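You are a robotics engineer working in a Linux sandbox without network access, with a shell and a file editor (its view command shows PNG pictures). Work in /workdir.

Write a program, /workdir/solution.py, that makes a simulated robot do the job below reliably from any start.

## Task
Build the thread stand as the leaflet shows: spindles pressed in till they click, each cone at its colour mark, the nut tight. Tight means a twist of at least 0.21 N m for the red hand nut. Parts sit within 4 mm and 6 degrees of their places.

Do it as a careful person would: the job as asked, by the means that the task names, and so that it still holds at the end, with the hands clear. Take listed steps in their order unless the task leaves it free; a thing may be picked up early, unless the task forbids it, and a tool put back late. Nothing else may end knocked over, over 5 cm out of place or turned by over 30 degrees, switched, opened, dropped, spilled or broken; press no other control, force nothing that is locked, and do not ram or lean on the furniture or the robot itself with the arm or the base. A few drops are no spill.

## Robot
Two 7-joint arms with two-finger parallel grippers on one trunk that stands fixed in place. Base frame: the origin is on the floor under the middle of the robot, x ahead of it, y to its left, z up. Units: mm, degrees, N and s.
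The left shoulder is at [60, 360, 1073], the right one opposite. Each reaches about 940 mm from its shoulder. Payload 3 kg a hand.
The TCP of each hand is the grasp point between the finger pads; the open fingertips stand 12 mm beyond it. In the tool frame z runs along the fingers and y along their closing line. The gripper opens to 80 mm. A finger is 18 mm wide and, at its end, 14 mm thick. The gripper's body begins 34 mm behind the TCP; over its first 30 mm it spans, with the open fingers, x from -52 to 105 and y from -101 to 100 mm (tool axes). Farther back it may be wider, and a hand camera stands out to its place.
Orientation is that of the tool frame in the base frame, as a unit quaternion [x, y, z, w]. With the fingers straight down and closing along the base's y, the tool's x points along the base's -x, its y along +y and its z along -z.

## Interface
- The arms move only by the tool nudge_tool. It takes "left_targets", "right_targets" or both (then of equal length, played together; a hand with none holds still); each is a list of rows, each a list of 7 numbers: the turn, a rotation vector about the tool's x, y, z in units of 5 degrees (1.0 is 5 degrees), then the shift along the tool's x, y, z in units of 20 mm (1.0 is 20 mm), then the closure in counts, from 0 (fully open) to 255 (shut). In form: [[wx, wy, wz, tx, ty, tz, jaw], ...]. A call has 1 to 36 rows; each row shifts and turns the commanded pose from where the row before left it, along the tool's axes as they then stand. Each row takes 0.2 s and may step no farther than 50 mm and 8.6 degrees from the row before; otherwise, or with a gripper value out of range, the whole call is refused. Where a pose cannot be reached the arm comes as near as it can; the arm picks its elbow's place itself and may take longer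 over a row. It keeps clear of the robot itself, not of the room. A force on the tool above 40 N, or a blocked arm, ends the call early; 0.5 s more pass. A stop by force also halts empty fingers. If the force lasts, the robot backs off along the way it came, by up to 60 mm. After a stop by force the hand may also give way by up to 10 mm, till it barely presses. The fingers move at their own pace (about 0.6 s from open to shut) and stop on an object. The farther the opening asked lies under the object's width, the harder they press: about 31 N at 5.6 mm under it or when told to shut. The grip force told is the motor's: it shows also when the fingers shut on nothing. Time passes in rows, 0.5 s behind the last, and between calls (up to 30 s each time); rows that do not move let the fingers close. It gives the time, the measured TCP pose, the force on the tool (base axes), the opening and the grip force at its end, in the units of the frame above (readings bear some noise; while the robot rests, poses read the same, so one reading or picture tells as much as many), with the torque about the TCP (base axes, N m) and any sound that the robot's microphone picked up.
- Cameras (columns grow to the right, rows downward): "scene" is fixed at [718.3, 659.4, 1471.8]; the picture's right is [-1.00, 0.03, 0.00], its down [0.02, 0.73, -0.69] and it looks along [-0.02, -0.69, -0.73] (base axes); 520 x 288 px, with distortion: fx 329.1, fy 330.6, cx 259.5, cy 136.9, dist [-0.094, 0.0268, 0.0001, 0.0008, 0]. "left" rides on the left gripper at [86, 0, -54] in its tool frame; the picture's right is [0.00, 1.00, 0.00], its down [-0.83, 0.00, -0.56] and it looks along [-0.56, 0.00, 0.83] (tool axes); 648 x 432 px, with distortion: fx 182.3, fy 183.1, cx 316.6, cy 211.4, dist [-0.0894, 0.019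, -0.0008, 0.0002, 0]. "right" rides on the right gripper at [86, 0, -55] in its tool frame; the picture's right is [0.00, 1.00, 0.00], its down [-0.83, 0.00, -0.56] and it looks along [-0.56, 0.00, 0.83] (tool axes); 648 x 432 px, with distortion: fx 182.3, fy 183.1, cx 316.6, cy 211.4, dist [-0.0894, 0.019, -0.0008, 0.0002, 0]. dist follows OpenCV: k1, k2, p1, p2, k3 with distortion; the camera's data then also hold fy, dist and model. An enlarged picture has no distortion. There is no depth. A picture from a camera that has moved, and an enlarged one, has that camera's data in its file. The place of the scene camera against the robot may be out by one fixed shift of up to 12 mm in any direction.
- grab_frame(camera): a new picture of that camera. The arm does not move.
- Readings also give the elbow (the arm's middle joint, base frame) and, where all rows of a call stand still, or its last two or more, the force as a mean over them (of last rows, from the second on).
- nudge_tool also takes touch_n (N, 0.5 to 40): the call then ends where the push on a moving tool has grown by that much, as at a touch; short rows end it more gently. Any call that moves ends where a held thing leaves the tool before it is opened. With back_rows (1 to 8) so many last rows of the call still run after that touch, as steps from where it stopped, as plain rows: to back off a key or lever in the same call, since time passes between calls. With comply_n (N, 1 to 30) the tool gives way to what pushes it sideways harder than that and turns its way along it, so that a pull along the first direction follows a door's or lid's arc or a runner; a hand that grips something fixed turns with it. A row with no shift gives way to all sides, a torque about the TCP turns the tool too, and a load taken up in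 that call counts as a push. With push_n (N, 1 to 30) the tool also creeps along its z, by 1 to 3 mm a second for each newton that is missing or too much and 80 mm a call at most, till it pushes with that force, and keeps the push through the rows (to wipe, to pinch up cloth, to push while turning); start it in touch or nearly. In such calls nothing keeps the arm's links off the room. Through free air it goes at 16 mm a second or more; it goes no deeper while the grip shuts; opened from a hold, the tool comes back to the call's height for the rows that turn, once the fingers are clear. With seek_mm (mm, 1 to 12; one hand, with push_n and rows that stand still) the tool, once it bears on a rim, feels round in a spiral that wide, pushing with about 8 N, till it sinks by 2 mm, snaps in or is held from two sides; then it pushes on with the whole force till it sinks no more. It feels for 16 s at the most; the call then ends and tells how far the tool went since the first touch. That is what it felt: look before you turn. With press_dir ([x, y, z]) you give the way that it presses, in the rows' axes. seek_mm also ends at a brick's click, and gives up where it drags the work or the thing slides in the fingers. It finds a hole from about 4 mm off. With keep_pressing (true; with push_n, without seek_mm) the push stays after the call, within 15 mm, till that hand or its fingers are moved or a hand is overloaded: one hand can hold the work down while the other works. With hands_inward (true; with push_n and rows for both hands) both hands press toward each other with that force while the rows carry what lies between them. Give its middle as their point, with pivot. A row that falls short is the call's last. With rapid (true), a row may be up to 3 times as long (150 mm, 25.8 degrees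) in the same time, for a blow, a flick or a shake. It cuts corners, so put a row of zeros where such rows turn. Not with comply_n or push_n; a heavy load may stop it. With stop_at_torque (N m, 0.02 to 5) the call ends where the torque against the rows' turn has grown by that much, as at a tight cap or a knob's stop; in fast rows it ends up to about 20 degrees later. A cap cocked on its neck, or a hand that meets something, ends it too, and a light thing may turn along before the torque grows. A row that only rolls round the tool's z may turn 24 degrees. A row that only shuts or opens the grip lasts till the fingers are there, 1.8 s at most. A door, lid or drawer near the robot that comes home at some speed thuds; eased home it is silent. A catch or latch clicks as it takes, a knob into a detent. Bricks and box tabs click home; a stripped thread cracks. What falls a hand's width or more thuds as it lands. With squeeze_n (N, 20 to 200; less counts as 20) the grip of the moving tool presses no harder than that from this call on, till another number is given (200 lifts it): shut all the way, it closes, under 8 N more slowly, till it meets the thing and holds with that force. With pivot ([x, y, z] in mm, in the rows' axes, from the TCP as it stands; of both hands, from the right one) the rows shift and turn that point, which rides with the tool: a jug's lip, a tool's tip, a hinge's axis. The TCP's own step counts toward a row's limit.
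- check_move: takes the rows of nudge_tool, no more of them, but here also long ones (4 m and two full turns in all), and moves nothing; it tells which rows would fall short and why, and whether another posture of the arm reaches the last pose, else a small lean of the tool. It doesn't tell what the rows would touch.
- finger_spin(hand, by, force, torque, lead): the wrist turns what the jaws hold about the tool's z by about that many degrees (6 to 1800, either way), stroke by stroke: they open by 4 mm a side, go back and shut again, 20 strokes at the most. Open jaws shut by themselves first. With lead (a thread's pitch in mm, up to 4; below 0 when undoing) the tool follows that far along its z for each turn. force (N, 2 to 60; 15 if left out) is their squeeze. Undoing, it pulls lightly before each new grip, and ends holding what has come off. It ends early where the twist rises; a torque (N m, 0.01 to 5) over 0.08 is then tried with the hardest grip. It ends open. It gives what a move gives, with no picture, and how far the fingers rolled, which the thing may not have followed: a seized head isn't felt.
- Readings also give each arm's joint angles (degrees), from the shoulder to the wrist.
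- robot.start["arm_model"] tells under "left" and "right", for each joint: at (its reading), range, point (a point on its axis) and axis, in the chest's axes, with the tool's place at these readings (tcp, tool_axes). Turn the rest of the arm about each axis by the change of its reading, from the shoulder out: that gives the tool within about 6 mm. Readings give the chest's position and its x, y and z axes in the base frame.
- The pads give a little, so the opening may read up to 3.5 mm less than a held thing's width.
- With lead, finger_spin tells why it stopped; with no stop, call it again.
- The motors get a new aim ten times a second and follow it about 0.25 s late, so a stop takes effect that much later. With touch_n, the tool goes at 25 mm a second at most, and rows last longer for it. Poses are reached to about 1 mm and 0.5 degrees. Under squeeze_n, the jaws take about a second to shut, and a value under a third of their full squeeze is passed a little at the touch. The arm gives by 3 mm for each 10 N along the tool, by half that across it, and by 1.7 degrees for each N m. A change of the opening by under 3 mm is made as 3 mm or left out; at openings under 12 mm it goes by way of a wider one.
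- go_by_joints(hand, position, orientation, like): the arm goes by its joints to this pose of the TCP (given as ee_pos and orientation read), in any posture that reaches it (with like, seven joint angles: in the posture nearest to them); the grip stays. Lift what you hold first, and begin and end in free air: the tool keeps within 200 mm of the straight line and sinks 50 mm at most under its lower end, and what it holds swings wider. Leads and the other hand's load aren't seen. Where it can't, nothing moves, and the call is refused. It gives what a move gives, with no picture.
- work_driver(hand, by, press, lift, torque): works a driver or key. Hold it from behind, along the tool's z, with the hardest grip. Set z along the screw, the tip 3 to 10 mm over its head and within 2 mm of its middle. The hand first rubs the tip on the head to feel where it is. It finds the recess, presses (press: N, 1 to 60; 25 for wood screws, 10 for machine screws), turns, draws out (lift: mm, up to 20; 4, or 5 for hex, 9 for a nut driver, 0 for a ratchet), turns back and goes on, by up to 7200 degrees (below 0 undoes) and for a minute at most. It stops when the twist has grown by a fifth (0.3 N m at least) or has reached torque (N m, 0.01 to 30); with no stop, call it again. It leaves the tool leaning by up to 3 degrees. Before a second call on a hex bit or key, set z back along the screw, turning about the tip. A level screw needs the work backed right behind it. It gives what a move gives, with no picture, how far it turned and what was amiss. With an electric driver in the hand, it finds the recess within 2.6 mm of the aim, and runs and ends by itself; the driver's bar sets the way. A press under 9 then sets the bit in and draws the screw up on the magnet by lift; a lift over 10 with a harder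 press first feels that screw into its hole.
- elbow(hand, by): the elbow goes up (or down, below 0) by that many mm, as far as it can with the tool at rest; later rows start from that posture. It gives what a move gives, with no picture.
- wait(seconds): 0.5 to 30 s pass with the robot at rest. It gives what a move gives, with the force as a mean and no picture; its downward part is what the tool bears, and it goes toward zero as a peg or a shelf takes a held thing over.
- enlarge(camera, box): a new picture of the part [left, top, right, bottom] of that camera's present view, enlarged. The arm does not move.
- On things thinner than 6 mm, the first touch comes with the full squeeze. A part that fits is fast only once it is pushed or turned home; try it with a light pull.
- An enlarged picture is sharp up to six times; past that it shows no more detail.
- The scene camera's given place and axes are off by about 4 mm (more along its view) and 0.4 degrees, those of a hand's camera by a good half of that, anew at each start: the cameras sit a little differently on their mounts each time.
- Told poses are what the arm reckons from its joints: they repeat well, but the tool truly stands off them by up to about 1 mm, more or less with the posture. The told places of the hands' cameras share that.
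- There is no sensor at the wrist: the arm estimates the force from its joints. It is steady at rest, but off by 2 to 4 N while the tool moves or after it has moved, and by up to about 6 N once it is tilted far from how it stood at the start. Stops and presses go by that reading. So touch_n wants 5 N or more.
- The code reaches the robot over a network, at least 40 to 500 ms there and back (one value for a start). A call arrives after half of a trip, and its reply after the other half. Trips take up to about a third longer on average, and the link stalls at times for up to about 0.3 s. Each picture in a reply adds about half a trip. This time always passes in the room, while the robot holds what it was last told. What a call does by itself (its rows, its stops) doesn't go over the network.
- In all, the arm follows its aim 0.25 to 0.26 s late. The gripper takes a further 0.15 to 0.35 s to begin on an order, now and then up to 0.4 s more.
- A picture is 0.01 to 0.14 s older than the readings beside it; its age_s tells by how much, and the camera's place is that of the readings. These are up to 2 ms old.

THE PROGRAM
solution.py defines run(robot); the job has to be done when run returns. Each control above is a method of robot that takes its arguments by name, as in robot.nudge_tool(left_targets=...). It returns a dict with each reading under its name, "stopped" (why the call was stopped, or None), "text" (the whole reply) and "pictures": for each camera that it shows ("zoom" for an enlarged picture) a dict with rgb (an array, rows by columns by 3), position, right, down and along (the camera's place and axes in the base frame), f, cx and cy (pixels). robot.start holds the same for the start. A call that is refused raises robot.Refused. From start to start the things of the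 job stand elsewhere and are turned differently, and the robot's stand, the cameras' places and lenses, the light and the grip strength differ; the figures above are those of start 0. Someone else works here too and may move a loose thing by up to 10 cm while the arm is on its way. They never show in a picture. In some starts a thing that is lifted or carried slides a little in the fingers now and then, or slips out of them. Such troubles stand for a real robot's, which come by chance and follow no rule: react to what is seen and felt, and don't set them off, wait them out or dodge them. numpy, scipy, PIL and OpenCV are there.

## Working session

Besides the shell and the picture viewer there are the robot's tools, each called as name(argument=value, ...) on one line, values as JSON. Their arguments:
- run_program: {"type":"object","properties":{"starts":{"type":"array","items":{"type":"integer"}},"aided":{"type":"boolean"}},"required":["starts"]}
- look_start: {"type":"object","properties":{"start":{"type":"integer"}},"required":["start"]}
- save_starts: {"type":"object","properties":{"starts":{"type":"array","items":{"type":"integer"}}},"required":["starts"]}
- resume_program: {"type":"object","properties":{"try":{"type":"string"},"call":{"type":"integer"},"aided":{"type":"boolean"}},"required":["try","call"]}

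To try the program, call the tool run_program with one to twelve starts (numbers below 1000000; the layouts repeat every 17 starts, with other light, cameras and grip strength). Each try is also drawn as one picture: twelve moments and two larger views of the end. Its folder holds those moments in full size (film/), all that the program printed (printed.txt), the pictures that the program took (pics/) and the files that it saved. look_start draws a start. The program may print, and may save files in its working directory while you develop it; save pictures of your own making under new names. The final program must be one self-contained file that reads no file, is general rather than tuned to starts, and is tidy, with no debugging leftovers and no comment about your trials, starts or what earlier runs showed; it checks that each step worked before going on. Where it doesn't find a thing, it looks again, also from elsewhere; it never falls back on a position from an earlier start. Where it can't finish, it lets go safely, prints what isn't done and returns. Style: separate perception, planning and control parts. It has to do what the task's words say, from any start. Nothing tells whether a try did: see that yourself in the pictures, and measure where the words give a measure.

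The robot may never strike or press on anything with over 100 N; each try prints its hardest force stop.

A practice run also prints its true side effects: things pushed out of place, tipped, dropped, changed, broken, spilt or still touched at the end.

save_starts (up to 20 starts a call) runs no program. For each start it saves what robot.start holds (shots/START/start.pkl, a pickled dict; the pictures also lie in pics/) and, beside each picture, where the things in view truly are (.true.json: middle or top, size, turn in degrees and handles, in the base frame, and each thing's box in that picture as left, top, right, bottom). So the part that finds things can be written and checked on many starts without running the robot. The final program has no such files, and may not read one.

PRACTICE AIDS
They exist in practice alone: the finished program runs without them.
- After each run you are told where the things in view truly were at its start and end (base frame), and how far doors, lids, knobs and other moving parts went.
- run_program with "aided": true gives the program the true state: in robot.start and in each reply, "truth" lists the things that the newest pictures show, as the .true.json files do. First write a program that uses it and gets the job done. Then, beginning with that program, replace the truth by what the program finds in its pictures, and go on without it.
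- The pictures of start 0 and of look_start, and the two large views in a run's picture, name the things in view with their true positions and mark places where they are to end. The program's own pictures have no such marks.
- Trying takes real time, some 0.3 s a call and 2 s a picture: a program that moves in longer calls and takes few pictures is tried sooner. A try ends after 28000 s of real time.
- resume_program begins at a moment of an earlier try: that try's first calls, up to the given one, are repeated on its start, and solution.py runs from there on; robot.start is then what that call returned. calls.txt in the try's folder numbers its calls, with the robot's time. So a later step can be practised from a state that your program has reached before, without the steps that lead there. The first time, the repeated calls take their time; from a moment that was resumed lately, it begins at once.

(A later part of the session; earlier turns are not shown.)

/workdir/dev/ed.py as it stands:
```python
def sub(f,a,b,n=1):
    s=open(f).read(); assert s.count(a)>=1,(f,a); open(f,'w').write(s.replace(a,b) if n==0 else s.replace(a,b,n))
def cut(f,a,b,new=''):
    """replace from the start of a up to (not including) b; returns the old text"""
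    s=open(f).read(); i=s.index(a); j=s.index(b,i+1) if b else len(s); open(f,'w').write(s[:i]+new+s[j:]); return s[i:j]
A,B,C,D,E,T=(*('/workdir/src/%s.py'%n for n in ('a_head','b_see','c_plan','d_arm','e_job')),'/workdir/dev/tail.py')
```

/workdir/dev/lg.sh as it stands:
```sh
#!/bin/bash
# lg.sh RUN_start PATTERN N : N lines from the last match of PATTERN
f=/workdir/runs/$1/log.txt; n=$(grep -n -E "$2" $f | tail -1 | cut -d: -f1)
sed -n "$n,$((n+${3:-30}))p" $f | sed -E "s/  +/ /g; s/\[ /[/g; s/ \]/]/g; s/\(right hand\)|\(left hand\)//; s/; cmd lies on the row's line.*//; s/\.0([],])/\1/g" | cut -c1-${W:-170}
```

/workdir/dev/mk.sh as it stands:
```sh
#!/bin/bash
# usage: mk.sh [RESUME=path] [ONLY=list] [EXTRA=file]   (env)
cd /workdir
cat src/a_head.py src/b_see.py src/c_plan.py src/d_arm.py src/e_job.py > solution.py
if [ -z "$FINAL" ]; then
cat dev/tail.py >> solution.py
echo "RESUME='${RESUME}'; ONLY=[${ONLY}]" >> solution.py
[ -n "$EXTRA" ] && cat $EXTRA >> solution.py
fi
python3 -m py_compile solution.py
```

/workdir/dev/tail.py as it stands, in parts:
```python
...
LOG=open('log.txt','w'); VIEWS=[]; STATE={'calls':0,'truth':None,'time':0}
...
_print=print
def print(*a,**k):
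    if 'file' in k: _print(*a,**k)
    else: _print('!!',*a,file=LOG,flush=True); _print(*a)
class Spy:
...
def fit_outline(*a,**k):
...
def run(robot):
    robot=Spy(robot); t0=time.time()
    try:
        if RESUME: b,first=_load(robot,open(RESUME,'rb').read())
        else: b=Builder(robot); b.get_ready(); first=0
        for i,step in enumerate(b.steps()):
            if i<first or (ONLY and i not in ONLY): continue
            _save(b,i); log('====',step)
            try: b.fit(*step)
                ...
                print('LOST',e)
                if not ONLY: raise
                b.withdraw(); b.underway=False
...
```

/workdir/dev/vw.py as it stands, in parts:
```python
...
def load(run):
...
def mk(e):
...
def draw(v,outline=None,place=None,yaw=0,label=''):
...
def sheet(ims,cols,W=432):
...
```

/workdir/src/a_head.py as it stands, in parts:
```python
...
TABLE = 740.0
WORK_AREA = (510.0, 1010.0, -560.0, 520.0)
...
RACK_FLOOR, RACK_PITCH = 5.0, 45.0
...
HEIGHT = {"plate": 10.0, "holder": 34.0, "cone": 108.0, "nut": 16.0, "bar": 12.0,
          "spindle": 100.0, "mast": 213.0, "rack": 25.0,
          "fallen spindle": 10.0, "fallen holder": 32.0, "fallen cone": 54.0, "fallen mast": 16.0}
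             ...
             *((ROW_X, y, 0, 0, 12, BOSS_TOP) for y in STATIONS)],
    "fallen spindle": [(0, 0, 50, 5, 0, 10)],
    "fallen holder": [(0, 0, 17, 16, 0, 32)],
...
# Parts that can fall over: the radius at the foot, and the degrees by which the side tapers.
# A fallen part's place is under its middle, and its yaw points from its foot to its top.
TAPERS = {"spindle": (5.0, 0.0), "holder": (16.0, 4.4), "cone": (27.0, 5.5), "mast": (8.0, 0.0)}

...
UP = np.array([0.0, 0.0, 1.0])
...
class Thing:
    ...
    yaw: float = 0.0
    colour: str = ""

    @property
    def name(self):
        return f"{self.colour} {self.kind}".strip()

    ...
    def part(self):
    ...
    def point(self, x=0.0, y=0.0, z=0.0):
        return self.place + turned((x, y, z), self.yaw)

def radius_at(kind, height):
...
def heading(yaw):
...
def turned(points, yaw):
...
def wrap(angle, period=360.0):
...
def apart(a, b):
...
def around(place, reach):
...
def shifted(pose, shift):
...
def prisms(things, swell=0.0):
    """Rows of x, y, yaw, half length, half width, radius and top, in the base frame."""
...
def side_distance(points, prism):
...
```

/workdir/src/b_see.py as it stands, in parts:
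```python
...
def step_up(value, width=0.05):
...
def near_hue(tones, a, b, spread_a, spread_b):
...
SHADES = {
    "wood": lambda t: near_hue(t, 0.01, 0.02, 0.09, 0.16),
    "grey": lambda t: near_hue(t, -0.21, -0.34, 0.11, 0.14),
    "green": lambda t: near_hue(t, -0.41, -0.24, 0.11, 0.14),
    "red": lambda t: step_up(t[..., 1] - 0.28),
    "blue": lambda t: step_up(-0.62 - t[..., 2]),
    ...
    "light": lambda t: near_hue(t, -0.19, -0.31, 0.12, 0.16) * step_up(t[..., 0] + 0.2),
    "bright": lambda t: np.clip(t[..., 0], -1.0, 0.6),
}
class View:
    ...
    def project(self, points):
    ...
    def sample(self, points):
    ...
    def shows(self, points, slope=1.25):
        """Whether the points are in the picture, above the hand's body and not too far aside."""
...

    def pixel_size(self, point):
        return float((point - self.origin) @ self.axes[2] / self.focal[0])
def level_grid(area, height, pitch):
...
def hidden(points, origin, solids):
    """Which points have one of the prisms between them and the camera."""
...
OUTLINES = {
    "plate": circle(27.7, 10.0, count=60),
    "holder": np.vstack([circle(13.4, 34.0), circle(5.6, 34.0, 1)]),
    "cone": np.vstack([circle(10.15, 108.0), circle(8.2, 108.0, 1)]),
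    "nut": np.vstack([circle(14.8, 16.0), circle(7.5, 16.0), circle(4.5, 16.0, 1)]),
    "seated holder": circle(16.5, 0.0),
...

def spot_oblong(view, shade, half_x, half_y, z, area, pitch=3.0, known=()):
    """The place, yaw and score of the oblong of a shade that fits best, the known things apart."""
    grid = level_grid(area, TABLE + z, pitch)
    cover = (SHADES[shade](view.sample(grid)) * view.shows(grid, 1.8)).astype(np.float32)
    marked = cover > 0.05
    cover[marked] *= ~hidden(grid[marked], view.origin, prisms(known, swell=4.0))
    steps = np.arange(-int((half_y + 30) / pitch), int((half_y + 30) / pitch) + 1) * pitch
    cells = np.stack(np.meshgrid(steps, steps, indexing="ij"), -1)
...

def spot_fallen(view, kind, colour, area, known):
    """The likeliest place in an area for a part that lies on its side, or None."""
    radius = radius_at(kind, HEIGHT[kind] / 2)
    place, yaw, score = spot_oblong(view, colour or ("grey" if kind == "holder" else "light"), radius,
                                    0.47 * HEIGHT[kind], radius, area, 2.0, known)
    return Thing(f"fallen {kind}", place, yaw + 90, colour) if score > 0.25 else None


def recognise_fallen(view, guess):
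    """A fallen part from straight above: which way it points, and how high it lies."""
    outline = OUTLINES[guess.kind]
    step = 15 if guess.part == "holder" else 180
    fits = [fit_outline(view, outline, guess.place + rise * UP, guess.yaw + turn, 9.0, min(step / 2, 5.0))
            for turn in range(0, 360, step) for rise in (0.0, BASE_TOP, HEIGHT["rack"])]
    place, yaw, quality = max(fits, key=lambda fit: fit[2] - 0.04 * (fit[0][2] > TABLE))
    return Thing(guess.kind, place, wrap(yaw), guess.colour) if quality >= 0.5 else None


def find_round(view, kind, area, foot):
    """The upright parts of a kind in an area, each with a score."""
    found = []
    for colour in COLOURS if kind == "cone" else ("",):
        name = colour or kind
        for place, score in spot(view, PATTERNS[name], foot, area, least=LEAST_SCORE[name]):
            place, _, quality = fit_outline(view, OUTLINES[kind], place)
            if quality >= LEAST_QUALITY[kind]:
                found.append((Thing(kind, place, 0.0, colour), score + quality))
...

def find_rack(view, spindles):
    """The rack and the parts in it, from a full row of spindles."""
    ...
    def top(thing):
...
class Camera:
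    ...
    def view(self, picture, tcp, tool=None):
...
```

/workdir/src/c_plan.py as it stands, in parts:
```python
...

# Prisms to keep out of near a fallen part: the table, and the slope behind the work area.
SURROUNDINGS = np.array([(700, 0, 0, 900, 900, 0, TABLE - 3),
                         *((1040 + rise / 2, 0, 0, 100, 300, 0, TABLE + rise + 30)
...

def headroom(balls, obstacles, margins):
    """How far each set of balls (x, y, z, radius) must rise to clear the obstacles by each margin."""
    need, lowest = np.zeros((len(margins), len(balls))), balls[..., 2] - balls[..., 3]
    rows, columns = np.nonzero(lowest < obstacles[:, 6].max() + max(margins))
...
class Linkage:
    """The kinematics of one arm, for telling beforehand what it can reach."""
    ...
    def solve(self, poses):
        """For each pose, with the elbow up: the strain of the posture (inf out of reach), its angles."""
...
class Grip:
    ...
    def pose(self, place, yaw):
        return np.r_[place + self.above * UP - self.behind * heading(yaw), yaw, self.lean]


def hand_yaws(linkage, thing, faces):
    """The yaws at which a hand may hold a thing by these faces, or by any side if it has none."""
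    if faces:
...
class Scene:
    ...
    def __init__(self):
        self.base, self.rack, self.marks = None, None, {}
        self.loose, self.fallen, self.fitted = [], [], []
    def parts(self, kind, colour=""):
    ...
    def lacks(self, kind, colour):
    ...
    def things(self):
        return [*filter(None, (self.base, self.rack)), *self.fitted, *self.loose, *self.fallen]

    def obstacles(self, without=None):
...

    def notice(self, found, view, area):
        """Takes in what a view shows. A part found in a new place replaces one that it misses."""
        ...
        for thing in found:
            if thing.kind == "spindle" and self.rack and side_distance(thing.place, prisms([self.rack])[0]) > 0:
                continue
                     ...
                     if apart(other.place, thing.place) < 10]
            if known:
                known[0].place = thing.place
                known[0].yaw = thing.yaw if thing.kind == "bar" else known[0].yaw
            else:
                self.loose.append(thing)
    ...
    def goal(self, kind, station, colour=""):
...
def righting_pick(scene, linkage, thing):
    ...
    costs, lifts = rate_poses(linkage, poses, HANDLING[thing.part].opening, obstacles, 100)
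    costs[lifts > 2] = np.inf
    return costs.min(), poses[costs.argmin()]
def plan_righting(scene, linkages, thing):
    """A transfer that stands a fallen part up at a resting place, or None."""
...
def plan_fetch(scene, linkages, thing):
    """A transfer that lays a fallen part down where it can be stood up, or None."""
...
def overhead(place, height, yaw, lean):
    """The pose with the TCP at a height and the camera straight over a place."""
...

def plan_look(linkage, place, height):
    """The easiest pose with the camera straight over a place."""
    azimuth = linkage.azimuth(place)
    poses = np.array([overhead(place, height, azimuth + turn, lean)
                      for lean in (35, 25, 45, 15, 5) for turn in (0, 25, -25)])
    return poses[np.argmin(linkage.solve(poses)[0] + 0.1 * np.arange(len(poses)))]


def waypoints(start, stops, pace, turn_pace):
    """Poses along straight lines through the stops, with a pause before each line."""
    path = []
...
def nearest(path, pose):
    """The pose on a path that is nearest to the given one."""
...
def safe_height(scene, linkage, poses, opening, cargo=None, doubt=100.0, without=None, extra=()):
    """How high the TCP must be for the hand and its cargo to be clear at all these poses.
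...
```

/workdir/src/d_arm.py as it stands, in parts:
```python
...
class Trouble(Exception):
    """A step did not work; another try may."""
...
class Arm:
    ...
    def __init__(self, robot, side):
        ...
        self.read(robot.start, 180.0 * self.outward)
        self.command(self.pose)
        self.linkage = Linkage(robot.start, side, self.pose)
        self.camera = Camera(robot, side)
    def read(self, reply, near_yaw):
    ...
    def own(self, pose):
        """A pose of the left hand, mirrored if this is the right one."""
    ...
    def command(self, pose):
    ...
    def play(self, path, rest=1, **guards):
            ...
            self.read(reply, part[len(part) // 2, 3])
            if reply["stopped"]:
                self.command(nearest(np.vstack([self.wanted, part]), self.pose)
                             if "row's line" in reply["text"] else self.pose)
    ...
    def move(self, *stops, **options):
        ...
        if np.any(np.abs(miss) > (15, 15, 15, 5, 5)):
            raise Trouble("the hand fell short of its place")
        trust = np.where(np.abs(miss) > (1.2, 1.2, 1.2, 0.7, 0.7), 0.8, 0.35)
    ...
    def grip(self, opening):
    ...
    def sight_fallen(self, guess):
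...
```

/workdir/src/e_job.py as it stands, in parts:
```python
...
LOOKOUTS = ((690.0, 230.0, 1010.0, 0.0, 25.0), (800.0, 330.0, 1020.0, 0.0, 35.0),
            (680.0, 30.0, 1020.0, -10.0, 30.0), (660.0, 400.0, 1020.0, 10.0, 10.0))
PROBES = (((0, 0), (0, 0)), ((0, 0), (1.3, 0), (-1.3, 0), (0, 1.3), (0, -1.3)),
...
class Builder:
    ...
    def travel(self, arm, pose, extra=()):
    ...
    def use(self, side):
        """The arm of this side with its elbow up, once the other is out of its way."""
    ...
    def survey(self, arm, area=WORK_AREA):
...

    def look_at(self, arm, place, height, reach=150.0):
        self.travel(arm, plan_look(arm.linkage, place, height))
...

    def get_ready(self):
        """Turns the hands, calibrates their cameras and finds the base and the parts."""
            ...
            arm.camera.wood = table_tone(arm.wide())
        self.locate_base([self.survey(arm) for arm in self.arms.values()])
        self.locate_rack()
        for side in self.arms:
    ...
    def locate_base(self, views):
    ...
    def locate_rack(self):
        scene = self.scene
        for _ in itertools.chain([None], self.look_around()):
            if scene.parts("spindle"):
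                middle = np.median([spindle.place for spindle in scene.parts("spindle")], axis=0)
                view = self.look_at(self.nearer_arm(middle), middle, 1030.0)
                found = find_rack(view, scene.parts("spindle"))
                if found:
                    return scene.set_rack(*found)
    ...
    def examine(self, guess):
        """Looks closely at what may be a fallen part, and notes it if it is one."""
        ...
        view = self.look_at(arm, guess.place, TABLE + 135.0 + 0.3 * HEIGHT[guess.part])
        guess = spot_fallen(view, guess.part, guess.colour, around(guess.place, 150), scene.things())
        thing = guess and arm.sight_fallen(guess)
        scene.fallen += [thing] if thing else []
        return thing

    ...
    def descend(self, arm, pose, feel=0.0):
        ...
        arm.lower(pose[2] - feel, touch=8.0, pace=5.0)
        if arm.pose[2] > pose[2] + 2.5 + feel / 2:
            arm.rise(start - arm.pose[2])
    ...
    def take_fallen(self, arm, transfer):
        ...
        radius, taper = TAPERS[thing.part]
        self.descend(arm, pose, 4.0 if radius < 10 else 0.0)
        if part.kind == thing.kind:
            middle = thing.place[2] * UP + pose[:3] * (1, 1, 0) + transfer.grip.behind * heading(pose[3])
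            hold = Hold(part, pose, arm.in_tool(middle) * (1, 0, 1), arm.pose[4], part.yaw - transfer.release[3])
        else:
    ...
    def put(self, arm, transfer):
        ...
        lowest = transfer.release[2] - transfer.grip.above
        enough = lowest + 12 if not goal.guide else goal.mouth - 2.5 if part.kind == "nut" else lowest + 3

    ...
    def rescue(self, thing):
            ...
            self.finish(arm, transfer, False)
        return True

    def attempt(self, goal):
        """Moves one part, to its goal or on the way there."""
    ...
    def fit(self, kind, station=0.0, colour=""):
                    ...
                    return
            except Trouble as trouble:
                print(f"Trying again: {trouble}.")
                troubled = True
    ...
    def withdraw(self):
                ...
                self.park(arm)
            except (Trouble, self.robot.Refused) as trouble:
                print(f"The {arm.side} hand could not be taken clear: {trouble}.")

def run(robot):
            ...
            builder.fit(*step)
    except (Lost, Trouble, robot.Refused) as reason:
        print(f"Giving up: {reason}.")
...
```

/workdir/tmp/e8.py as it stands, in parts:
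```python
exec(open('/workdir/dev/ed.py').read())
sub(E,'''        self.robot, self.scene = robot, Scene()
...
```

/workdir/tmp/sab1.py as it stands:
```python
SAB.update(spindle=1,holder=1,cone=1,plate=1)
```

View /workdir/tmp/m.png

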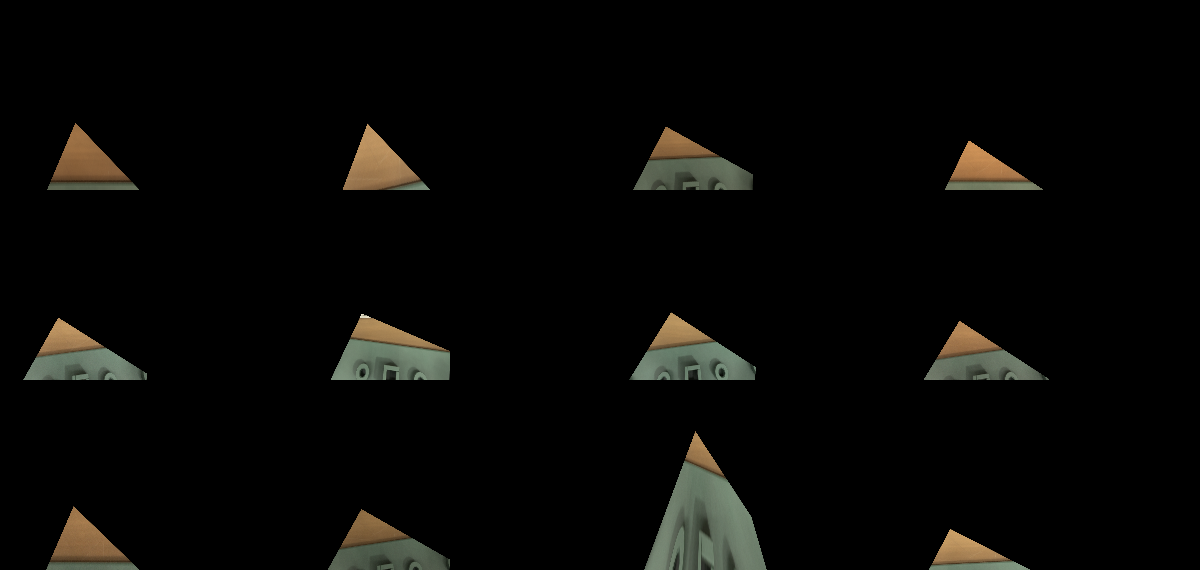

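```bash
cd /workdir && cat > tmp/v3.py <<'E'
import sys; sys.argv=['x']
exec(open('/workdir/dev/vw.py').read())
def find_leaflet(view):
    found = []
    for yaw in range(-24, 25, 2):
        grid = level_grid((-120, 120, -450, 450), 0.0, 4.0) @ turned(np.eye(3), yaw) + (970, 0, TABLE)
        paper = SHADES["paper"](view.sample(grid))
        scores = cv2.blur((paper[3:] - paper[:-3]) * view.shows(grid[3:], 2.2), (105, 1), borderType=cv2.BORDER_CONSTANT)
        row, column = np.unravel_index(scores.argmax(), scores.shape)
        found.append((float(scores.max()), yaw, *grid[row + 1, column]))
    return max(found)
SHADES['paper']=lambda t: step_up(-0.12-t[...,2])
ims=[]
for r in sorted(glob.glob('runs/02[12]_start*')):
    r=r[5:]; E=load(r); V=[mk(E[i]) for i in (2,3)]
    out=[find_leaflet(v) for v in V]; _,yaw,*p=max(out); p=np.array(p)
    best=[]
    for sl in range(5,45,2):
        u,w=np.meshgrid(np.arange(-150,150,3.),np.arange(10,100,3.))
        pts=p+turned(np.c_[w.ravel()*np.sin(np.radians(sl)),u.ravel(),w.ravel()*np.cos(np.radians(sl))],yaw)
        a,b=[v.sample(pts[None])[0,:,0] for v in V]; best.append((float(np.corrcoef(a,b)[0,1].round(2)),sl))
    print(r,*[np.array(o) for o in out],max(best))
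    u,w=np.meshgrid(np.arange(300,-300,-2.),np.arange(360,-20,-2.)); sl=max(best)[1]; v=V[1]
    pts=(p+turned(np.c_[w.ravel()*np.sin(np.radians(sl)),u.ravel(),w.ravel()*np.cos(np.radians(sl))],yaw)).reshape(*u.shape,3)
    ims.append(cv2.remap(v.rgb[:,:,::-1].copy(),v.project(pts).astype(np.float32),None,cv2.INTER_LINEAR))
cv2.imwrite('tmp/m.png',np.vstack([np.hstack(ims[i:i+4]) for i in (0,4,8)]))
E
python3 tmp/v3.py
```

```text
021_start0 [  0.91 -16.   945.95 133.81 740.  ] [  0.88 -16.   939.9  127.22 740.  ] (0.89, 27)
021_start10 [   0.91    0.   1006.    -82.    740.  ] [   0.84    0.   1002.    -62.    740.  ] (0.43, 43)
021_start11 [  0.91   0.   942.    -2.   740.  ] [  0.83   0.   942.    18.   740.  ] (0.96, 27)
021_start12 [  0.91  -8.   947.43  98.1  740.  ] [  0.9   -8.   948.55 106.02 740.  ] (0.83, 27)
021_start13 [  0.9    8.   930.8   49.02 740.  ] [  0.91   8.   929.13  60.9  740.  ] (0.95, 29)
021_start4 [   0.91   -2.    926.46 -100.54  740.  ] [  0.84  -2.   923.03 -84.41 740.  ] (0.84, 27)
021_start8 [  0.91  -2.   964.03  58.24 740.  ] [  0.92  -2.   964.45  70.24 740.  ] (0.9, 29)
021_start9 [  0.9  -10.   962.69  96.74 740.  ] [  0.9  -10.   964.77 108.56 740.  ] (0.88, 29)
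022_start1 [  0.87   8.   913.35  86.96 740.  ] [  0.92   6.   909.93 112.34 740.  ] (0.91, 29)
022_start2 [  0.91  12.   911.58  63.23 740.  ] [  0.89  12.   904.34  78.05 740.  ] (0.9, 27)
022_start3 [  0.9    2.   941.81   5.02 740.  ] [  0.9    2.   941.25  21.01 740.  ] (0.96, 29)
022_start5 [   0.92    2.   1011.86  -52.57  740.  ] [   0.92    2.   1011.58  -44.58  740.  ] (0.5, 29)
022_start6 [  0.9   12.   962.5  -60.89 740.  ] [  0.84  12.   954.18 -21.76 740.  ] (0.83, 27)
022_start7 [  0.85  -6.   969.16  30.25 740.  ] [  0.89  -4.   968.94  42.18 740.  ] (0.92, 27)
```

View /workdir/tmp/m.png

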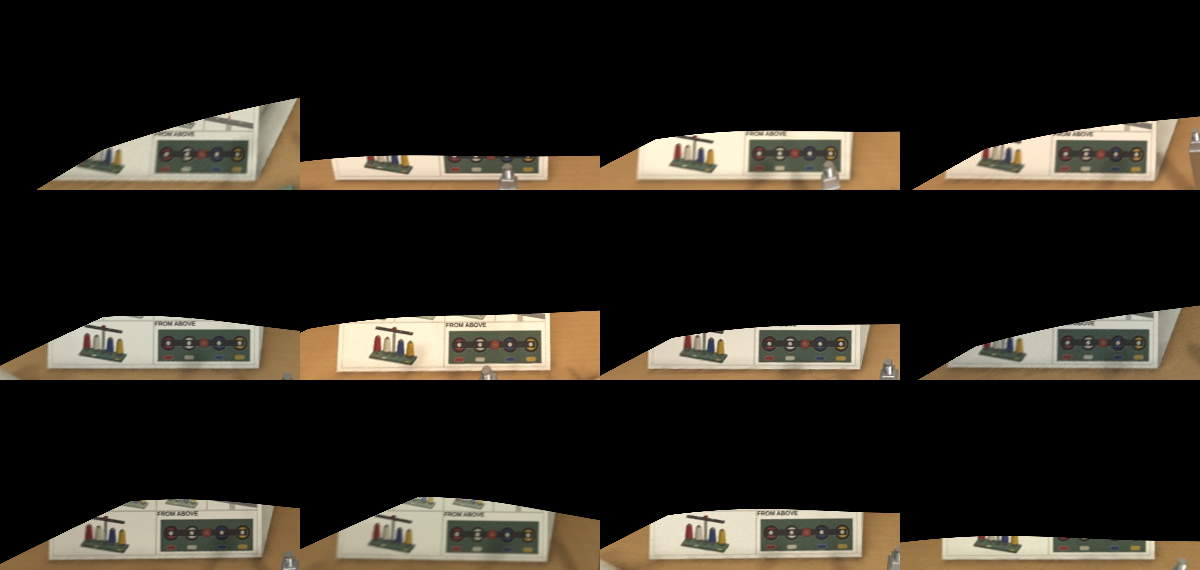

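```bash
cd /workdir && python3 dev/dg.py 022_start6 022_start7 | grep -v "fell short\|out of reach\|dropped\|d None q 0.[123]\|spindle,\|plate," | cut -c1-250 | uniq | sed -n '1,14p;/start7/,$p' | head -34; W=200 dev/lg.sh 022_start6 "NOTE take fallen holder" 16
```

```text
## 022_start6 END 440 985.7 real 779 cpu 249
  holder,-124 NOTE posture right [4.2, 4.7, 8.2, 116.6, -10.3, 34.9, -160.5] [0.5 0.2 -0.1 -0. -0.2]
  holder,-124 146 r grip 53.1 52.9 [679.6 63.3 895.7 35.3 -5.2] ['heard: thud']
  holder,-124 NOTE sabotage [679.6 63.3 895.8 35.3 -5.2]
  holder,-124 NOTE fallen 35 fallen holder [669.6 6.5 752.] -139 q 0.65 True [([671, 6, 754], 127, 95)]
  holder,-124 RECOVER [('cone holder', [671, 6, 754], 127, 95)]
  holder,-124 NOTE fallen 37 fallen holder [669.7 6.5 752.] -139 q 0.66 True [([671, 6, 754], 127, 95)]
  holder,-124 NOTE take fallen holder Grip(side='left', lean=np.float64(0.0), behind=0, above=np.float64(19.69577652184408)) [669.7 6.5 771.7 61. 0.] -> fallen holder [560. 230. 759.7 225. 0.] 56
  holder,-124 169 l [560.4 230.4 774.5 225. -0.1] e [69.9 -32.5 107.1 -59.5 0.3] g 0.0 q41,-59 ['heard: thud', 'stopped in row 6 : the held thing left the tool
  holder,-124 !! Trying again: the fallen holder slipped out of the fingers.
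  holder,-124 NOTE fallen 40 fallen holder [634.2 196.9 752.] -24 q 0.61 True [([633, 197, 754], -119, 95)]
  holder,-124 RECOVER [('cone holder', [633, 197, 754], -119, 95)]
  holder,-124 NOTE fallen 42 fallen holder [634.1 196.6 752.] -24 q 0.60 True [([633, 197, 754], -119, 95)]
  holder,-124 NOTE take fallen holder Grip(side='left', lean=np.float64(0.0), behind=-0, above=np.float64(19.69577652184408)) [634.1 196.6 771.7 -24.4 0.] -> fallen holder [560. 230. 759.7 45. 0.] 47
## 022_start7 END 203 460.8 real 385 cpu 93
  holder,-124 NOTE sabotage [653.6 -3.7 896. 32.7 10.4]
  holder,-124 RECOVER [('cone holder', [624, -13, 754], -47, 95)]
  cone,-124,ye 155 l grip 65.5 65.7 [758.2 53.1 958.2 -22.4 5.] ['heard: thud']
  cone,-124,ye NOTE sabotage [758.2 53.1 958.1 -22.4 5.]
  cone,-124,ye NOTE fallen 45 yellow fallen cone [801.3 43.8 740.] -2 q 0.61 True [([624, -13, 754], -47, 95), ([798, 41, 790], -109, 114)]
  cone,-124,ye RECOVER [('cone holder', [624, -13, 754], -47, 95), ('yellow thread cone', [798, 41, 790], -109, 114)]
  cone,-124,ye NOTE fallen 47 yellow fallen cone [802.3 42.7 740.] -2 q 0.61 True [([624, -13, 754], -47, 95), ([798, 41, 790], -109, 114)]
  cone,-124,ye !! Trying again: no yellow cone is to be had.
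  cone,-124,ye RECOVER [('cone holder', [624, -13, 754], -47, 95), ('yellow thread cone', [798, 41, 790], -109, 114)]
  cone,-124,ye NOTE fallen 49 yellow fallen cone [801.5 43.7 740.] -2 q 0.62 True [([624, -13, 754], -47, 95), ([798, 41, 790], -109, 114)]
  cone,-124,ye !! Trying again: no yellow cone is to be had.
  cone,-124,ye RECOVER [('cone holder', [624, -13, 754], -47, 95), ('yellow thread cone', [798, 41, 790], -109, 114)]
  cone,-124,ye NOTE fallen 51 yellow fallen cone [802.1 42.8 740.] -2 q 0.62 True [([624, -13, 754], -47, 95), ([798, 41, 790], -109, 114)]
  cone,-124,ye !! Trying again: no yellow cone is to be had.
  cone,-124,ye RECOVER [('cone holder', [624, -13, 754], -47, 95), ('yellow thread cone', [798, 41, 790], -109, 114)]
  cone,-124,ye NOTE fallen 53 yellow fallen cone [801.8 43.5 740.] -3 q 0.60 True [([624, -13, 754], -47, 95), ([798, 41, 790], -109, 114)]
  cone,-124,ye !! Trying again: no yellow cone is to be had.
  cone,-124,ye RECOVER [('cone holder', [624, -13, 754], -47, 95), ('yellow thread cone', [798, 41, 790], -109, 114)]
  cone,-124,ye NOTE fallen 55 yellow fallen cone [801.5 43.9 740.] -3 q 0.62 True [([624, -13, 754], -47, 95), ([798, 41, 790], -109, 114)]
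NOTE take fallen holder Grip(side='left', lean=np.float64(0.0), behind=-0, above=np.float64(19.69577652184408)) [634.3 197.8 771.7 -23.4 0.] -> fallen holder [560. 230. 759.7 45. 0.] 47
 220 l grip 47.39155304368816 47.4 [596. 192. 885.1 9.3 34.9] F [-0.5 -0.2 0.4] T 0.15 ['stops so far: 1, the hardest at 44 N']
 221 l [634.3 197.8 805.2 -23.4 0.] e [0. 0.2 -0. 0.1 0.2] F [0.9 2.1 -0.5] T 0.04 g 47.4 q34,22 ['stops so far: 1, the hardest at 44 N']
 222 l [634.3 197.8 805.2 -23.4 0.] e [0. 0.1 0.1 0.1 0.3] F [1. 1.9 -0.6] T 0.04 g 47.4 q34,22 ['stops so far: 1, the hardest at 44 N']
 223 l [634.3 197.8 771.7 -23.4 0.] e [0.5 -0.1 0.2 0.1 -0.2] F [0.1 -1. -0.2] T 0.08 g 47.4 q39,21 touch ['stops so far: 1, the hardest at 44 N']
 224 l grip 0.0 26.3 [634.8 197.7 771.9 -23.3 -0.2] F [0. -1. -0.4] T 0.06 ['stops so far: 1, the hardest at 44 N']
 225 l [634.3 197.8 781.9 -23.4 0.] e [0.4 0.2 0.3 0.1 -0.2] F [-0.2 -0.2 -0.4] T 0.02 g 26.3 q38,21 ['stops so far: 1, the hardest at 44 N']
 226 l [560.3 230.3 773.9 45. -0.2] e [0.4 0.5 0.4 -0.5 0.1] F [1.5 -1.4 0.6] T 0.03 g 26.3 q28,12 ['stops so far: 1, the hardest at 44 N']
 227 l [560.3 230.3 774.3 45. -0.2] e [0.4 0.4 0. 0. 0.1] F [1.8 -1.3 0.9] T 0.03 g 26.3 q28,12 ['stops so far: 1, the hardest at 44 N']
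 228 l [560.3 230.3 764.9 45. -0.2] e [0.6 -0.4 6.9 0. -0.] F [0. 1. 15.9] T 0.04 g 26.3 q29,12 ['stops so far: 1, the hardest at 44 N']
 229 l [560.3 230.3 756.9 45. -0.2] e [0.3 -0.4 15. 0. -0.] F [2.5 -0.2 1.2] T 0.04 g 26.3 q29,12 touch ['stops so far: 1, the hardest at 44 N', "stopped in row 2 : touch
 230 l [560.3 230.3 756.9 45. -0.2] e [0.1 0.1 14.8 0. -0.1] F [1.7 0.2 0.8] T 0.05 g 26.3 q29,12 touch ['stops so far: 1, the hardest at 44 N', "stopped in row 4 : touch
 231 l grip 54 54.4 [560.4 230.4 771.6 45. -0.3] F [1.9 0. 0.2] T 0.05 ['stops so far: 1, the hardest at 44 N']
 232 l [560.3 230.3 814.4 45. -0.2] e [-0.1 0.5 6.2 0. -0.1] F [0.4 0.1 0.1] T 0.01 g 54.4 q21,16 ['stops so far: 1, the hardest at 44 N']
 233 l [521.8 223. 834.4 10.4 35.] e [-0.5 0.2 1.9 -0.2 0.1] F [0.1 -0.1 1.] T -0.04 g 54.4 q15,-9 ['stops so far: 1, the hardest at 44 N']
!! LOST the holder could not be fitted
 234 l [700. 480. 1050. 20. 20.] e [-0.9 0. 0. -0. 0.1] F [-1.1 0.1 0.2] T -0.02 g 54.4 q12,-39 ['stops so far: 1, the hardest at 44 N']
```

```bash
cd /workdir && cat > tmp/v4.py <<'E'
import sys; sys.argv=['x']
exec(open('/workdir/dev/vw.py').read())
ims=[]
for r,i,k,p,y in (('022_start6',35,'holder',(669.6,6.5,740),-139),('022_start6',40,'holder',(634,197,740),-24),('022_start5',68,'cone',(736,253,740),25),('022_start7',45,'cone',(801,44,740),-2)):
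    v=mk(load(r)[i]); o=OUTLINES['fallen '+k]; p,y,q=fit_outline(v,o,np.array(p,float),y,5,5); ims.append(draw(v,o,p,y,'%s q%.2f'%(i,q)))
sheet(ims,2,560)
E
python3 tmp/v4.py
```

```text
(no output)
```

View /workdir/tmp/m.png

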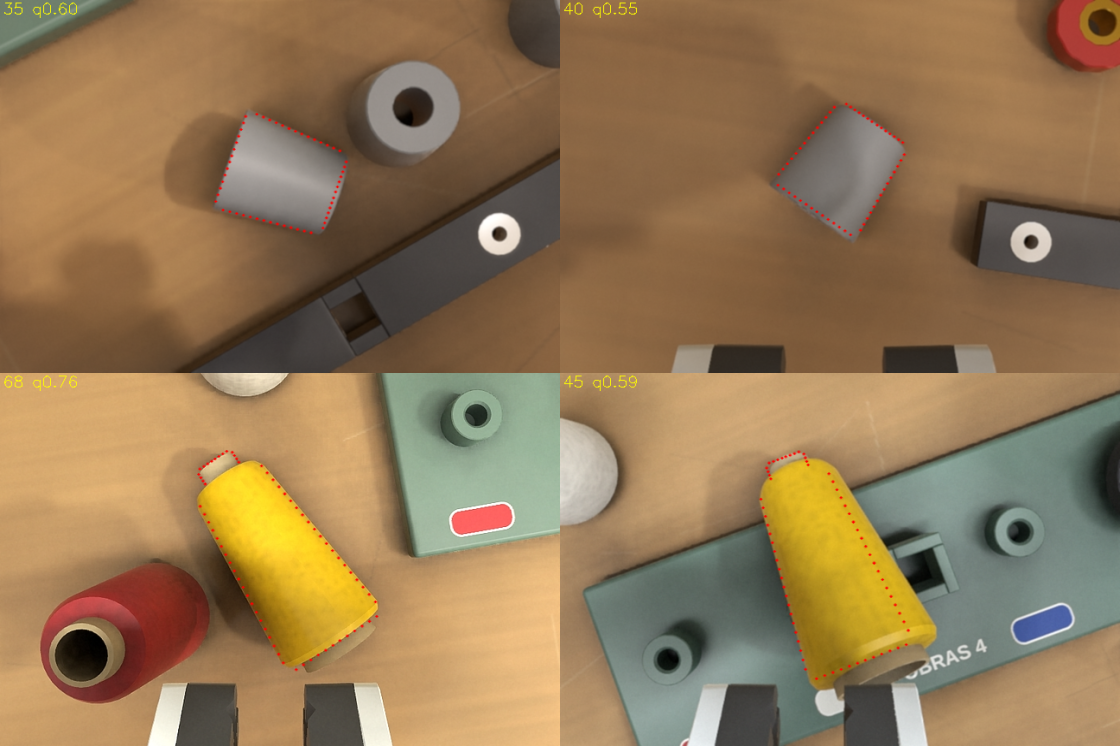

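```bash
cd /workdir && cp -r src tmp/src_022 && cat > tmp/e9.py <<'E'
exec(open('/workdir/dev/ed.py').read())
# ---- head
sub(A,'''    "fallen spindle": [(0, 0, 50''','''    "leaflet": [(150 + low / 4, 0, 150 - low / 4, 220, 0, high)
                for low, high in itertools.pairwise((0, 20, 50, 90, 140, 200, 280, 400))],
    "fallen spindle": [(0, 0, 50''')
sub(A,'"holder": (16.0, 4.4)','"holder": (16.5, 5.2)')
sub(A,'''# A fallen part's place is under its middle, and its yaw points from its foot to its top.''','''# A fallen part's place is under its middle; its yaw and slope lead from its foot to its top.''')
sub(A,'''    colour: str = ""

''','''    colour: str = ""
    slope: float = 0.0

''')
sub(A,'turned((x, y, z), self.yaw)','turned((x, y, z + self.slope * x), self.yaw)')
# ---- see
sub(B,'''    "bright": lambda''','''    "paper": lambda t: step_up(-0.12 - t[..., 2]),
    "bright": lambda''')
sub(B,'''    def pixel_size(''','''    def beside_fingers(self, points):
        """Whether the points are off the parts of the picture that the wide open fingers take up."""
        local = (points - self.origin) @ self.axes.T
        return (local[..., 1] < 0.22 * local[..., 2]) | (np.abs(local[..., 0]) < 0.33 * local[..., 2])

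    def pixel_size(''')
sub(B,'''pitch=3.0, known=()):
    """The place, yaw and score of the oblong of a shade that fits best, the known things apart."""''','''pitch=3.0, known=()):
    """The place, yaw and score of the oblong of a shade that fits best.

    If any things are known, they and the fingers do not count.
    """''')
sub(B,'''    marked = cover > 0.05
    cover[marked] *= ~hidden(grid[marked], view.origin, prisms(known, swell=4.0))
''','''    if known:
        points = grid[cover > 0.05]
        cover[cover > 0.05] *= view.beside_fingers(points) & ~hidden(points, view.origin, prisms(known, 4.0))
''')
cut(B,'def spot_fallen','def find_round','''def spot_fallen(view, kind, colour, area, known):
    """The likeliest place in an area for a part that lies on its side, or None."""
    radius = radius_at(kind, HEIGHT[kind] / 2)
    lookalikes = [thing for thing in known if thing.kind not in ("base", "rack")]
    place, yaw, score = spot_oblong(view, fallen_shade(kind, colour), radius, 0.47 * HEIGHT[kind],
                                    radius, area, 2.0, lookalikes)
    return Thing(f"fallen {kind}", place, yaw + 90, colour) if score > 0.25 else None


def fallen_shade(kind, colour):
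    return "paper" if colour == "white" else colour or "metal"


def recognise_fallen(view, guess):
    """A fallen part as a close-up from straight above shows it, or None."""
    step = 15 if guess.part == "holder" else 180
    place, yaw, quality = max((fit_outline(view, OUTLINES[guess.kind], guess.place, guess.yaw + turn, 9.0, 6.0)
                               for turn in range(0, 360, step)), key=lambda fit: fit[2])
    thing = Thing(guess.kind, place, wrap(yaw), guess.colour)
    ridge = [thing.point(along * HEIGHT[thing.part], 0.0, HEIGHT[thing.kind] * 0.8)
             for along in np.linspace(-0.35, 0.35, 15)]
    match = SHADES[fallen_shade(thing.part, thing.colour)](view.sample(ridge)).mean()
    return thing if quality > 0.45 and match > 0.5 else None


''')
sub(B,'''    "paper": lambda''','''    "metal": lambda t: near_hue(t, -0.19, -0.31, 0.14, 0.18) * step_up(t[..., 0] + 0.45),
    "paper": lambda''')
sub(B,'def find_rack(','''def find_leaflet(view):
    """The leaflet, by its foot: a long line with the table before it and paper behind."""
    leaflet, least = None, 0.6
    for yaw in range(-24, 25, 2):
        grid = level_grid((-130, 130, -450, 450), TABLE, 4.0) @ turned(np.eye(3), yaw) + (970, 0, 0)
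        paper = SHADES["paper"](view.sample(grid))
        scores = cv2.blur((paper[3:] - paper[:-3]) * view.shows(grid[3:], 2.2), (105, 1))
        if scores.max() > least:
            row, column = np.unravel_index(scores.argmax(), scores.shape)
            leaflet, least = Thing("leaflet", grid[row + 1, column], yaw), scores.max()
    return leaflet


def find_rack(''')
# ---- plan
cut(C,'# Prisms to keep out of near','\n\ndef headroom','TABLE_PRISM = (700, 0, 0, 900, 900, 0, TABLE - 3)\n')
sub(C,'SURROUNDINGS','TABLE_PRISM',0)
sub(C,'self.base, self.rack, self.marks = None, None, {}','self.base, self.rack, self.leaflet, self.marks = None, None, None, {}')
sub(C,'(self.base, self.rack))','(self.base, self.rack, self.leaflet))')
sub(C,'''self.rack and side_distance(thing.place, prisms([self.rack])[0]) > 0:''','''self.rack and not self.in_rack(thing.place):''')
sub(C,'''    def notice(self''','''    def in_rack(self, place):
        return any(apart(place, self.rack.point(y=hole * RACK_PITCH)) < 5 for hole in range(-2, 3))

    def bed(self, thing):
        """Gives a fallen part the height and slope at which it rests on what lies under it."""
        spans, slopes = np.linspace(-0.45, 0.45, 31) * HEIGHT[thing.part], np.linspace(-0.6, 0.6, 25)
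        points = thing.place + np.outer(spans, heading(thing.yaw))
        floor = np.max([np.where(side_distance(points, prism) < -2, prism[6], TABLE)
                        for prism in self.obstacles(thing)], axis=0)
        middles = (floor - np.outer(slopes, spans)).max(1)
        best = (middles + np.abs(slopes)).argmin()
        thing.place[2], thing.slope = middles[best], slopes[best]
        return thing

    def notice(self''')
sub(C,'''    costs[lifts > 2] = np.inf''','''    costs[(lifts > 2) | (abs(thing.slope) > 0.01)] = np.inf''')
cut(C,'def plan_look','def waypoints','''def plan_look(linkage, place, height):
    """The easiest pose with the camera straight over a place, or as near to that as the arm gets."""
    azimuth = linkage.azimuth(place)
    poses = np.array([overhead(place - short * heading(azimuth), height, azimuth + turn, lean)
                      for short in range(0, 201, 40) for lean in (35, 25, 45, 15, 5) for turn in (0, 25, -25)])
    strain = np.maximum(linkage.solve(poses)[0], linkage.solve(shifted(poses, (1060 - height) * UP))[0] - 3)
    return poses[np.argmin(strain + 0.1 * np.arange(len(poses)) + 5 * (np.arange(len(poses)) // 15))]


''')
# ---- arm
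cut(D,'''            if reply["stopped"]:
                self.command(nearest''','''        return True

    def move''','''            stopped = reply["stopped"] or "out of reach" in reply["text"]
            if "row's line" in reply["text"]:
                self.command(nearest(np.vstack([self.wanted, part]), self.pose))
            else:
                self.command(self.pose if stopped else part[-1])
            if self.hold and self.gap < 4:
                raise Trouble(f"the {self.hold.thing.name} slipped out of the fingers")
            if stopped:
                return False
''')
sub(D,'''            raise Trouble("the hand fell short''','''            self.command(self.pose)
            raise Trouble("the hand fell short''')
# ---- job
sub(E,'(680.0, 30.0, 1020.0, -10.0, 30.0)','(640.0, 50.0, 1020.0, -10.0, 15.0)')
cut(E,'    def look_at(','    def get_ready','''    def look_from(self, arm, pose, area=WORK_AREA):
        pose[2] = safe_height(self.scene, arm.linkage, pose[None], 80.0)
        self.travel(arm, pose)
        arm.grip(80.0)
        return self.survey(arm, area)

    def look_at(self, arm, place, height, reach=150.0):
        return self.look_from(arm, plan_look(arm.linkage, place, height), around(place, reach))

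    def look_around(self):
        """Yields views of the table from one place after another."""
        for lookout, side in itertools.product(LOOKOUTS, self.arms):
            arm = self.use(side)
            yield self.look_from(arm, arm.own(lookout))

''')
sub(E,'''        self.locate_base([self.survey(arm) for arm in self.arms.values()])
''','''        views = [self.survey(arm) for arm in self.arms.values()]
        self.scene.leaflet = next(filter(None, map(find_leaflet, views)), None)
        self.locate_base(views)
''')
sub(E,'''        guess = spot_fallen(view, guess.part, guess.colour, around(guess.place, 150), scene.things())
        thing = guess and arm.sight_fallen(guess)
        scene.fallen += [thing] if thing else []
''','''        guess = spot_fallen(view, guess.part, guess.colour, around(guess.place, 130), scene.things())
        thing = guess and arm.sight_fallen(scene.bed(guess))
        if thing:
            scene.fallen.append(scene.bed(thing))
''')
sub(E,'''        scene = self.scene
        for view in itertools.chain(first_views, self.look_around()):
            if scene.lacks(kind, colour) and kind in TAPERS:
                guess = spot_fallen(view, kind, colour, around(view.origin, 330), scene.things())
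                if guess:
                    self.examine(guess)
''','''        scene, mistaken = self.scene, []
        for view in itertools.chain(first_views, self.look_around()):
            if scene.lacks(kind, colour) and kind in TAPERS:
                guess = spot_fallen(view, kind, colour, around(view.origin, 330), scene.things() + mistaken)
                if guess and not self.examine(guess):
                    mistaken.append(guess)
''')
sub(E,'''        if arm.pose[2] > pose[2] + 2.5 + feel / 2:''','''        if arm.pose[2] > pose[2] + (4.5 if feel else 2.5):''')
sub(E,'''4.0 if radius < 10 else 0.0)''','''10.0 if radius < 10 else 0.0)''')
sub(E,'''            middle = thing.place[2] * UP + pose[:3] * (1, 1, 0) + transfer.grip.behind * heading(pose[3])
''','''            middle = transfer.grip.place(pose)
''')
sub(C,'''        return np.r_[place + self.above * UP - self.behind * heading(yaw), yaw, self.lean]
''','''        return np.r_[place + self.above * UP - self.behind * heading(yaw), yaw, self.lean]

    def place(self, pose):
        return pose[:3] - self.above * UP + self.behind * heading(pose[3])
''')
sub(E,'enough = lowest + 12 if not goal.guide','enough = lowest + 25 if not goal.guide')
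sub(E,'''            except Trouble as trouble:
                print(f"Trying again''','''            except (Trouble, self.robot.Refused) as trouble:
                print(f"Trying again''')
sub(E,'''    except (Lost, Trouble, robot.Refused) as reason:''','''    except Exception as reason:''')
E
python3 tmp/e9.py && python3 --version && dev/mk.sh && cat > tmp/t_spot.py <<'E'
import sys; sys.argv=['x']
exec(open('/workdir/dev/vw.py').read()); exec(open('/workdir/src/c_plan.py').read())
def plain(o):
    if type(o) is tuple and len(o)==3 and isinstance(o[0],str) and o[0]=='@':
        if o[1] not in globals(): return None
        r=object.__new__(globals()[o[1]]); r.__dict__.update(plain(o[2])); return r
    if isinstance(o,dict): return {k:plain(v) for k,v in o.items()}
    if type(o) in(list,tuple): return type(o)(plain(v) for v in o)
    return o
def scene(run,step):
    sc=plain(pickle.load(open(f'/workdir/runs/{run}/state_{step:02d}.pkl','rb')))['scene']
    if not hasattr(sc,'leaflet'): sc.leaflet=find_leaflet(mk(load(run)[2]))
    return sc
if __name__=='__main__':
  for s in (1,2,3,5,6,7):
    run='022_start%d'%s; E=load(run); sc=scene(run,3); print(run,sc.leaflet.place,sc.rack.place)
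    for i,e in enumerate(E[:30]):
        if i>10 and e['pic'].get('dist') is not None:
            v=mk(e); r=5
            p,y,q=spot_oblong(v,'metal',5,47,5,around(v.origin,330),2.0,[t for t in sc.things() if t.kind not in('base','rack')])
            t=sc.bed(Thing('fallen spindle',p,y+90))
            print('  ',i,v.origin.round(),'->',t.place.round(),t.yaw,'%.2f'%t.slope,'s %.2f'%q)
            if i>15: break
E
python3 tmp/t_spot.py
```

```text
Python 3.13.15
022_start1 [915.33  87.24 740.  ] [ 843.69 -290.48  740.  ]
   11 [ 844. -334. 1076.] -> [ 710. -264.  740.] 159.0 0.00 s 0.73
   12 [ 788.    8. 1126.] -> [ 630. -176.  740.] 63.0 0.00 s 0.66
   14 [ 879. -336.  961.] -> [ 731. -404.  740.] 12.0 0.00 s 0.79
   15 [ 922. -383.  962.] -> [ 782. -464.  740.] 15.0 0.00 s 0.63
   18 [ 742.  230. 1098.] -> [752.  32. 740.] 90.0 0.00 s 0.49
022_start2 [909.62  62.82 740.  ] [ 861.05 -326.85  740.  ]
   11 [ 810. -255. 1076.] -> [ 834. -268.  740.] 177.0 0.00 s 0.94
   12 [ 780.   12. 1125.] -> [616.  12. 740.] 27.0 0.00 s 0.65
   14 [ 908. -370.  961.] -> [ 758. -436.  740.] 12.0 0.00 s 0.69
   15 [ 898. -308.  961.] -> [ 756. -386.  740.] 18.0 0.00 s 0.72
   18 [ 745.  230. 1096.] -> [736.  28. 740.] 96.0 0.00 s 0.47
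022_start3 [939.67   8.95 740.  ] [ 833.33 -338.32  740.  ]
   11 [ 832. -428. 1074.] -> [ 710. -346.  740.] 153.0 0.00 s 0.67
   12 [ 822.   -1. 1123.] -> [ 672. -199.  740.] 24.0 0.00 s 0.66
   14 [ 958. -148.  999.] -> [ 864. -236.  740.] 36.0 0.00 s 0.70
   16 [ 742.  233. 1093.] -> [786.  21. 740.] 84.0 0.00 s 0.53
022_start5 [1014.14  -60.5   740.  ] [ 861.69 -352.03  740.  ]
   11 [ 767. -107. 1071.] -> [ 820. -235.  740.] 6.0 0.00 s 0.86
   12 [ 781.   27. 1121.] -> [608.  25. 740.] 36.0 0.00 s 0.71
   14 [ 821. -235.  996.] -> [ 822. -234.  740.] 9.0 0.00 s 0.83
   16 [ 745.  228. 1098.] -> [738.  46. 740.] 90.0 0.00 s 0.50
022_start6 [966.12 -68.3  740.  ] [ 858.   -323.53  740.  ]
   11 [ 802. -206. 1077.] -> [ 936. -150.  740.] 0.0 0.00 s 0.77
   12 [ 800.   20. 1127.] -> [ 932. -152.  740.] 0.0 0.00 s 0.77
   14 [ 742.  230. 1096.] -> [762.  46. 740.] 90.0 0.00 s 0.53
   15 [ 546.  457. 1003.] -> [770. 157. 740.] 135.0 0.00 s 0.12
   17 [ 741.  229. 1095.] -> [762.  45. 740.] 90.0 0.00 s 0.53
022_start7 [968.    38.42 740.  ] [ 819.59 -334.47  740.  ]
   11 [ 822. -402. 1077.] -> [ 840. -414.  740.] 144.0 0.00 s 0.87
   12 [ 770.    6. 1125.] -> [ 610. -182.  740.] 69.0 0.00 s 0.65
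   14 [ 831. -332.  977.] -> [ 808. -396.  740.] 27.0 0.00 s 0.49
   19 [ 613. -302.  881.] -> [ 512. -512.  740.] 90.0 0.00 s 0.04
```

```bash
cd /workdir && cat > tmp/e10.py <<'E'
exec(open('/workdir/dev/ed.py').read())
sub(C,'side_distance(points, prism) < -2','side_distance(points, prism) < 1e-9')
sub(B,'if score > 0.25 else None','if score > 0.35 else None')
sub(T,"else: _print('!!',*a,file=LOG,flush=True); _print(*a)","else: _print('!!',*a,file=LOG,flush=True); ONLY and 'LOST' not in a or _print(*a)")
sub(T,"if not ONLY: raise","if not ONLY or i<4: raise")
E
python3 tmp/e10.py && echo "SAB.update(spindle=1)" > tmp/sab1.py && ONLY=0,1,2,3 EXTRA=tmp/sab1.py dev/mk.sh && python3 - <<'E'
import sys; sys.argv=['x']; __name__='y'
exec(open('/workdir/tmp/t_spot.py').read())
for s,p,y in ((2,(834,-268),177),(5,(822,-234),9),(6,(934,-151),0),(7,(840,-414),144)):
    run='022_start%d'%s; sc=scene(run,3); st=pickle.load(open(f'/workdir/shots/{s}/start.pkl','rb'))
    L={side:Linkage(st,side,np.r_[st[side+'_ee_pos'],y_,0]) for side,y_ in (('left',180),('right',-180))}
    for left in (3,0):
        sp=sorted(sc.parts('spindle'),key=lambda t:t.place[1])
        for t in sp[:len(sp)-left]: sc.loose.remove(t)
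        t=Thing('fallen spindle',np.array([*p,740.]),y); sc.fallen=[t]; sc.bed(t); t0=time.time()
        r=plan_righting(sc,L,t) or plan_fetch(sc,L,t)
        print(s,left,t.place,t.slope,r and (r.grip,r.pick,r.goal.thing.kind,r.release),'%.0fs'%(time.time()-t0))
E
```

```text
2 3 [ 834.  -268.   762.3] -0.44999999999999996 (Grip(side='right', lean=np.float64(15.0), behind=0.0, above=16.0), array([ 834. , -268. ,  778.3,   -3. ,   15. ]), 'fallen spindle', array([ 710., -400.,  756., -135.,   15.])) 2s
2 0 [ 834.  -268.   762.3] -0.44999999999999996 (Grip(side='right', lean=np.float64(15.0), behind=0.0, above=16.0), array([ 834. , -268. ,  778.3,   -3. ,   15. ]), 'fallen spindle', array([ 710., -400.,  756., -135.,   15.])) 2s
5 3 [ 822. -234.  740.] 0.0 (Grip(side='right', lean=np.float64(30.0), behind=25.0, above=16.0), array([ 797.31, -237.91,  756.  ,    9.  ,   30.  ]), 'fallen spindle', array([ 672.32, -417.68,  756.  , -315.  ,   30.  ])) 11s
5 0 [ 822. -234.  740.] 0.0 (Grip(side='right', lean=np.float64(30.0), behind=25.0, above=16.0), array([ 797.31, -237.91,  756.  ,    9.  ,   30.  ]), 'fallen spindle', array([ 672.32, -417.68,  756.  , -315.  ,   30.  ])) 10s
6 3 [ 934. -151.  740.] 0.0 None 1s
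6 0 [ 934. -151.  740.] 0.0 None 1s
7 3 [ 840. -414.  765.] 0.0 (Grip(side='right', lean=np.float64(0.0), behind=-0.0, above=16.0), array([ 840., -414.,  781., -216.,    0.]), 'fallen spindle', array([560., 190., 756.,  90.,   0.])) 2s
7 0 [ 840. -414.  765.] 0.0 (Grip(side='right', lean=np.float64(15.0), behind=0.0, above=16.0), array([ 840., -414.,  781.,  -36.,   15.]), 'fallen spindle', array([560., 190., 756., -90.,  15.])) 2s
```

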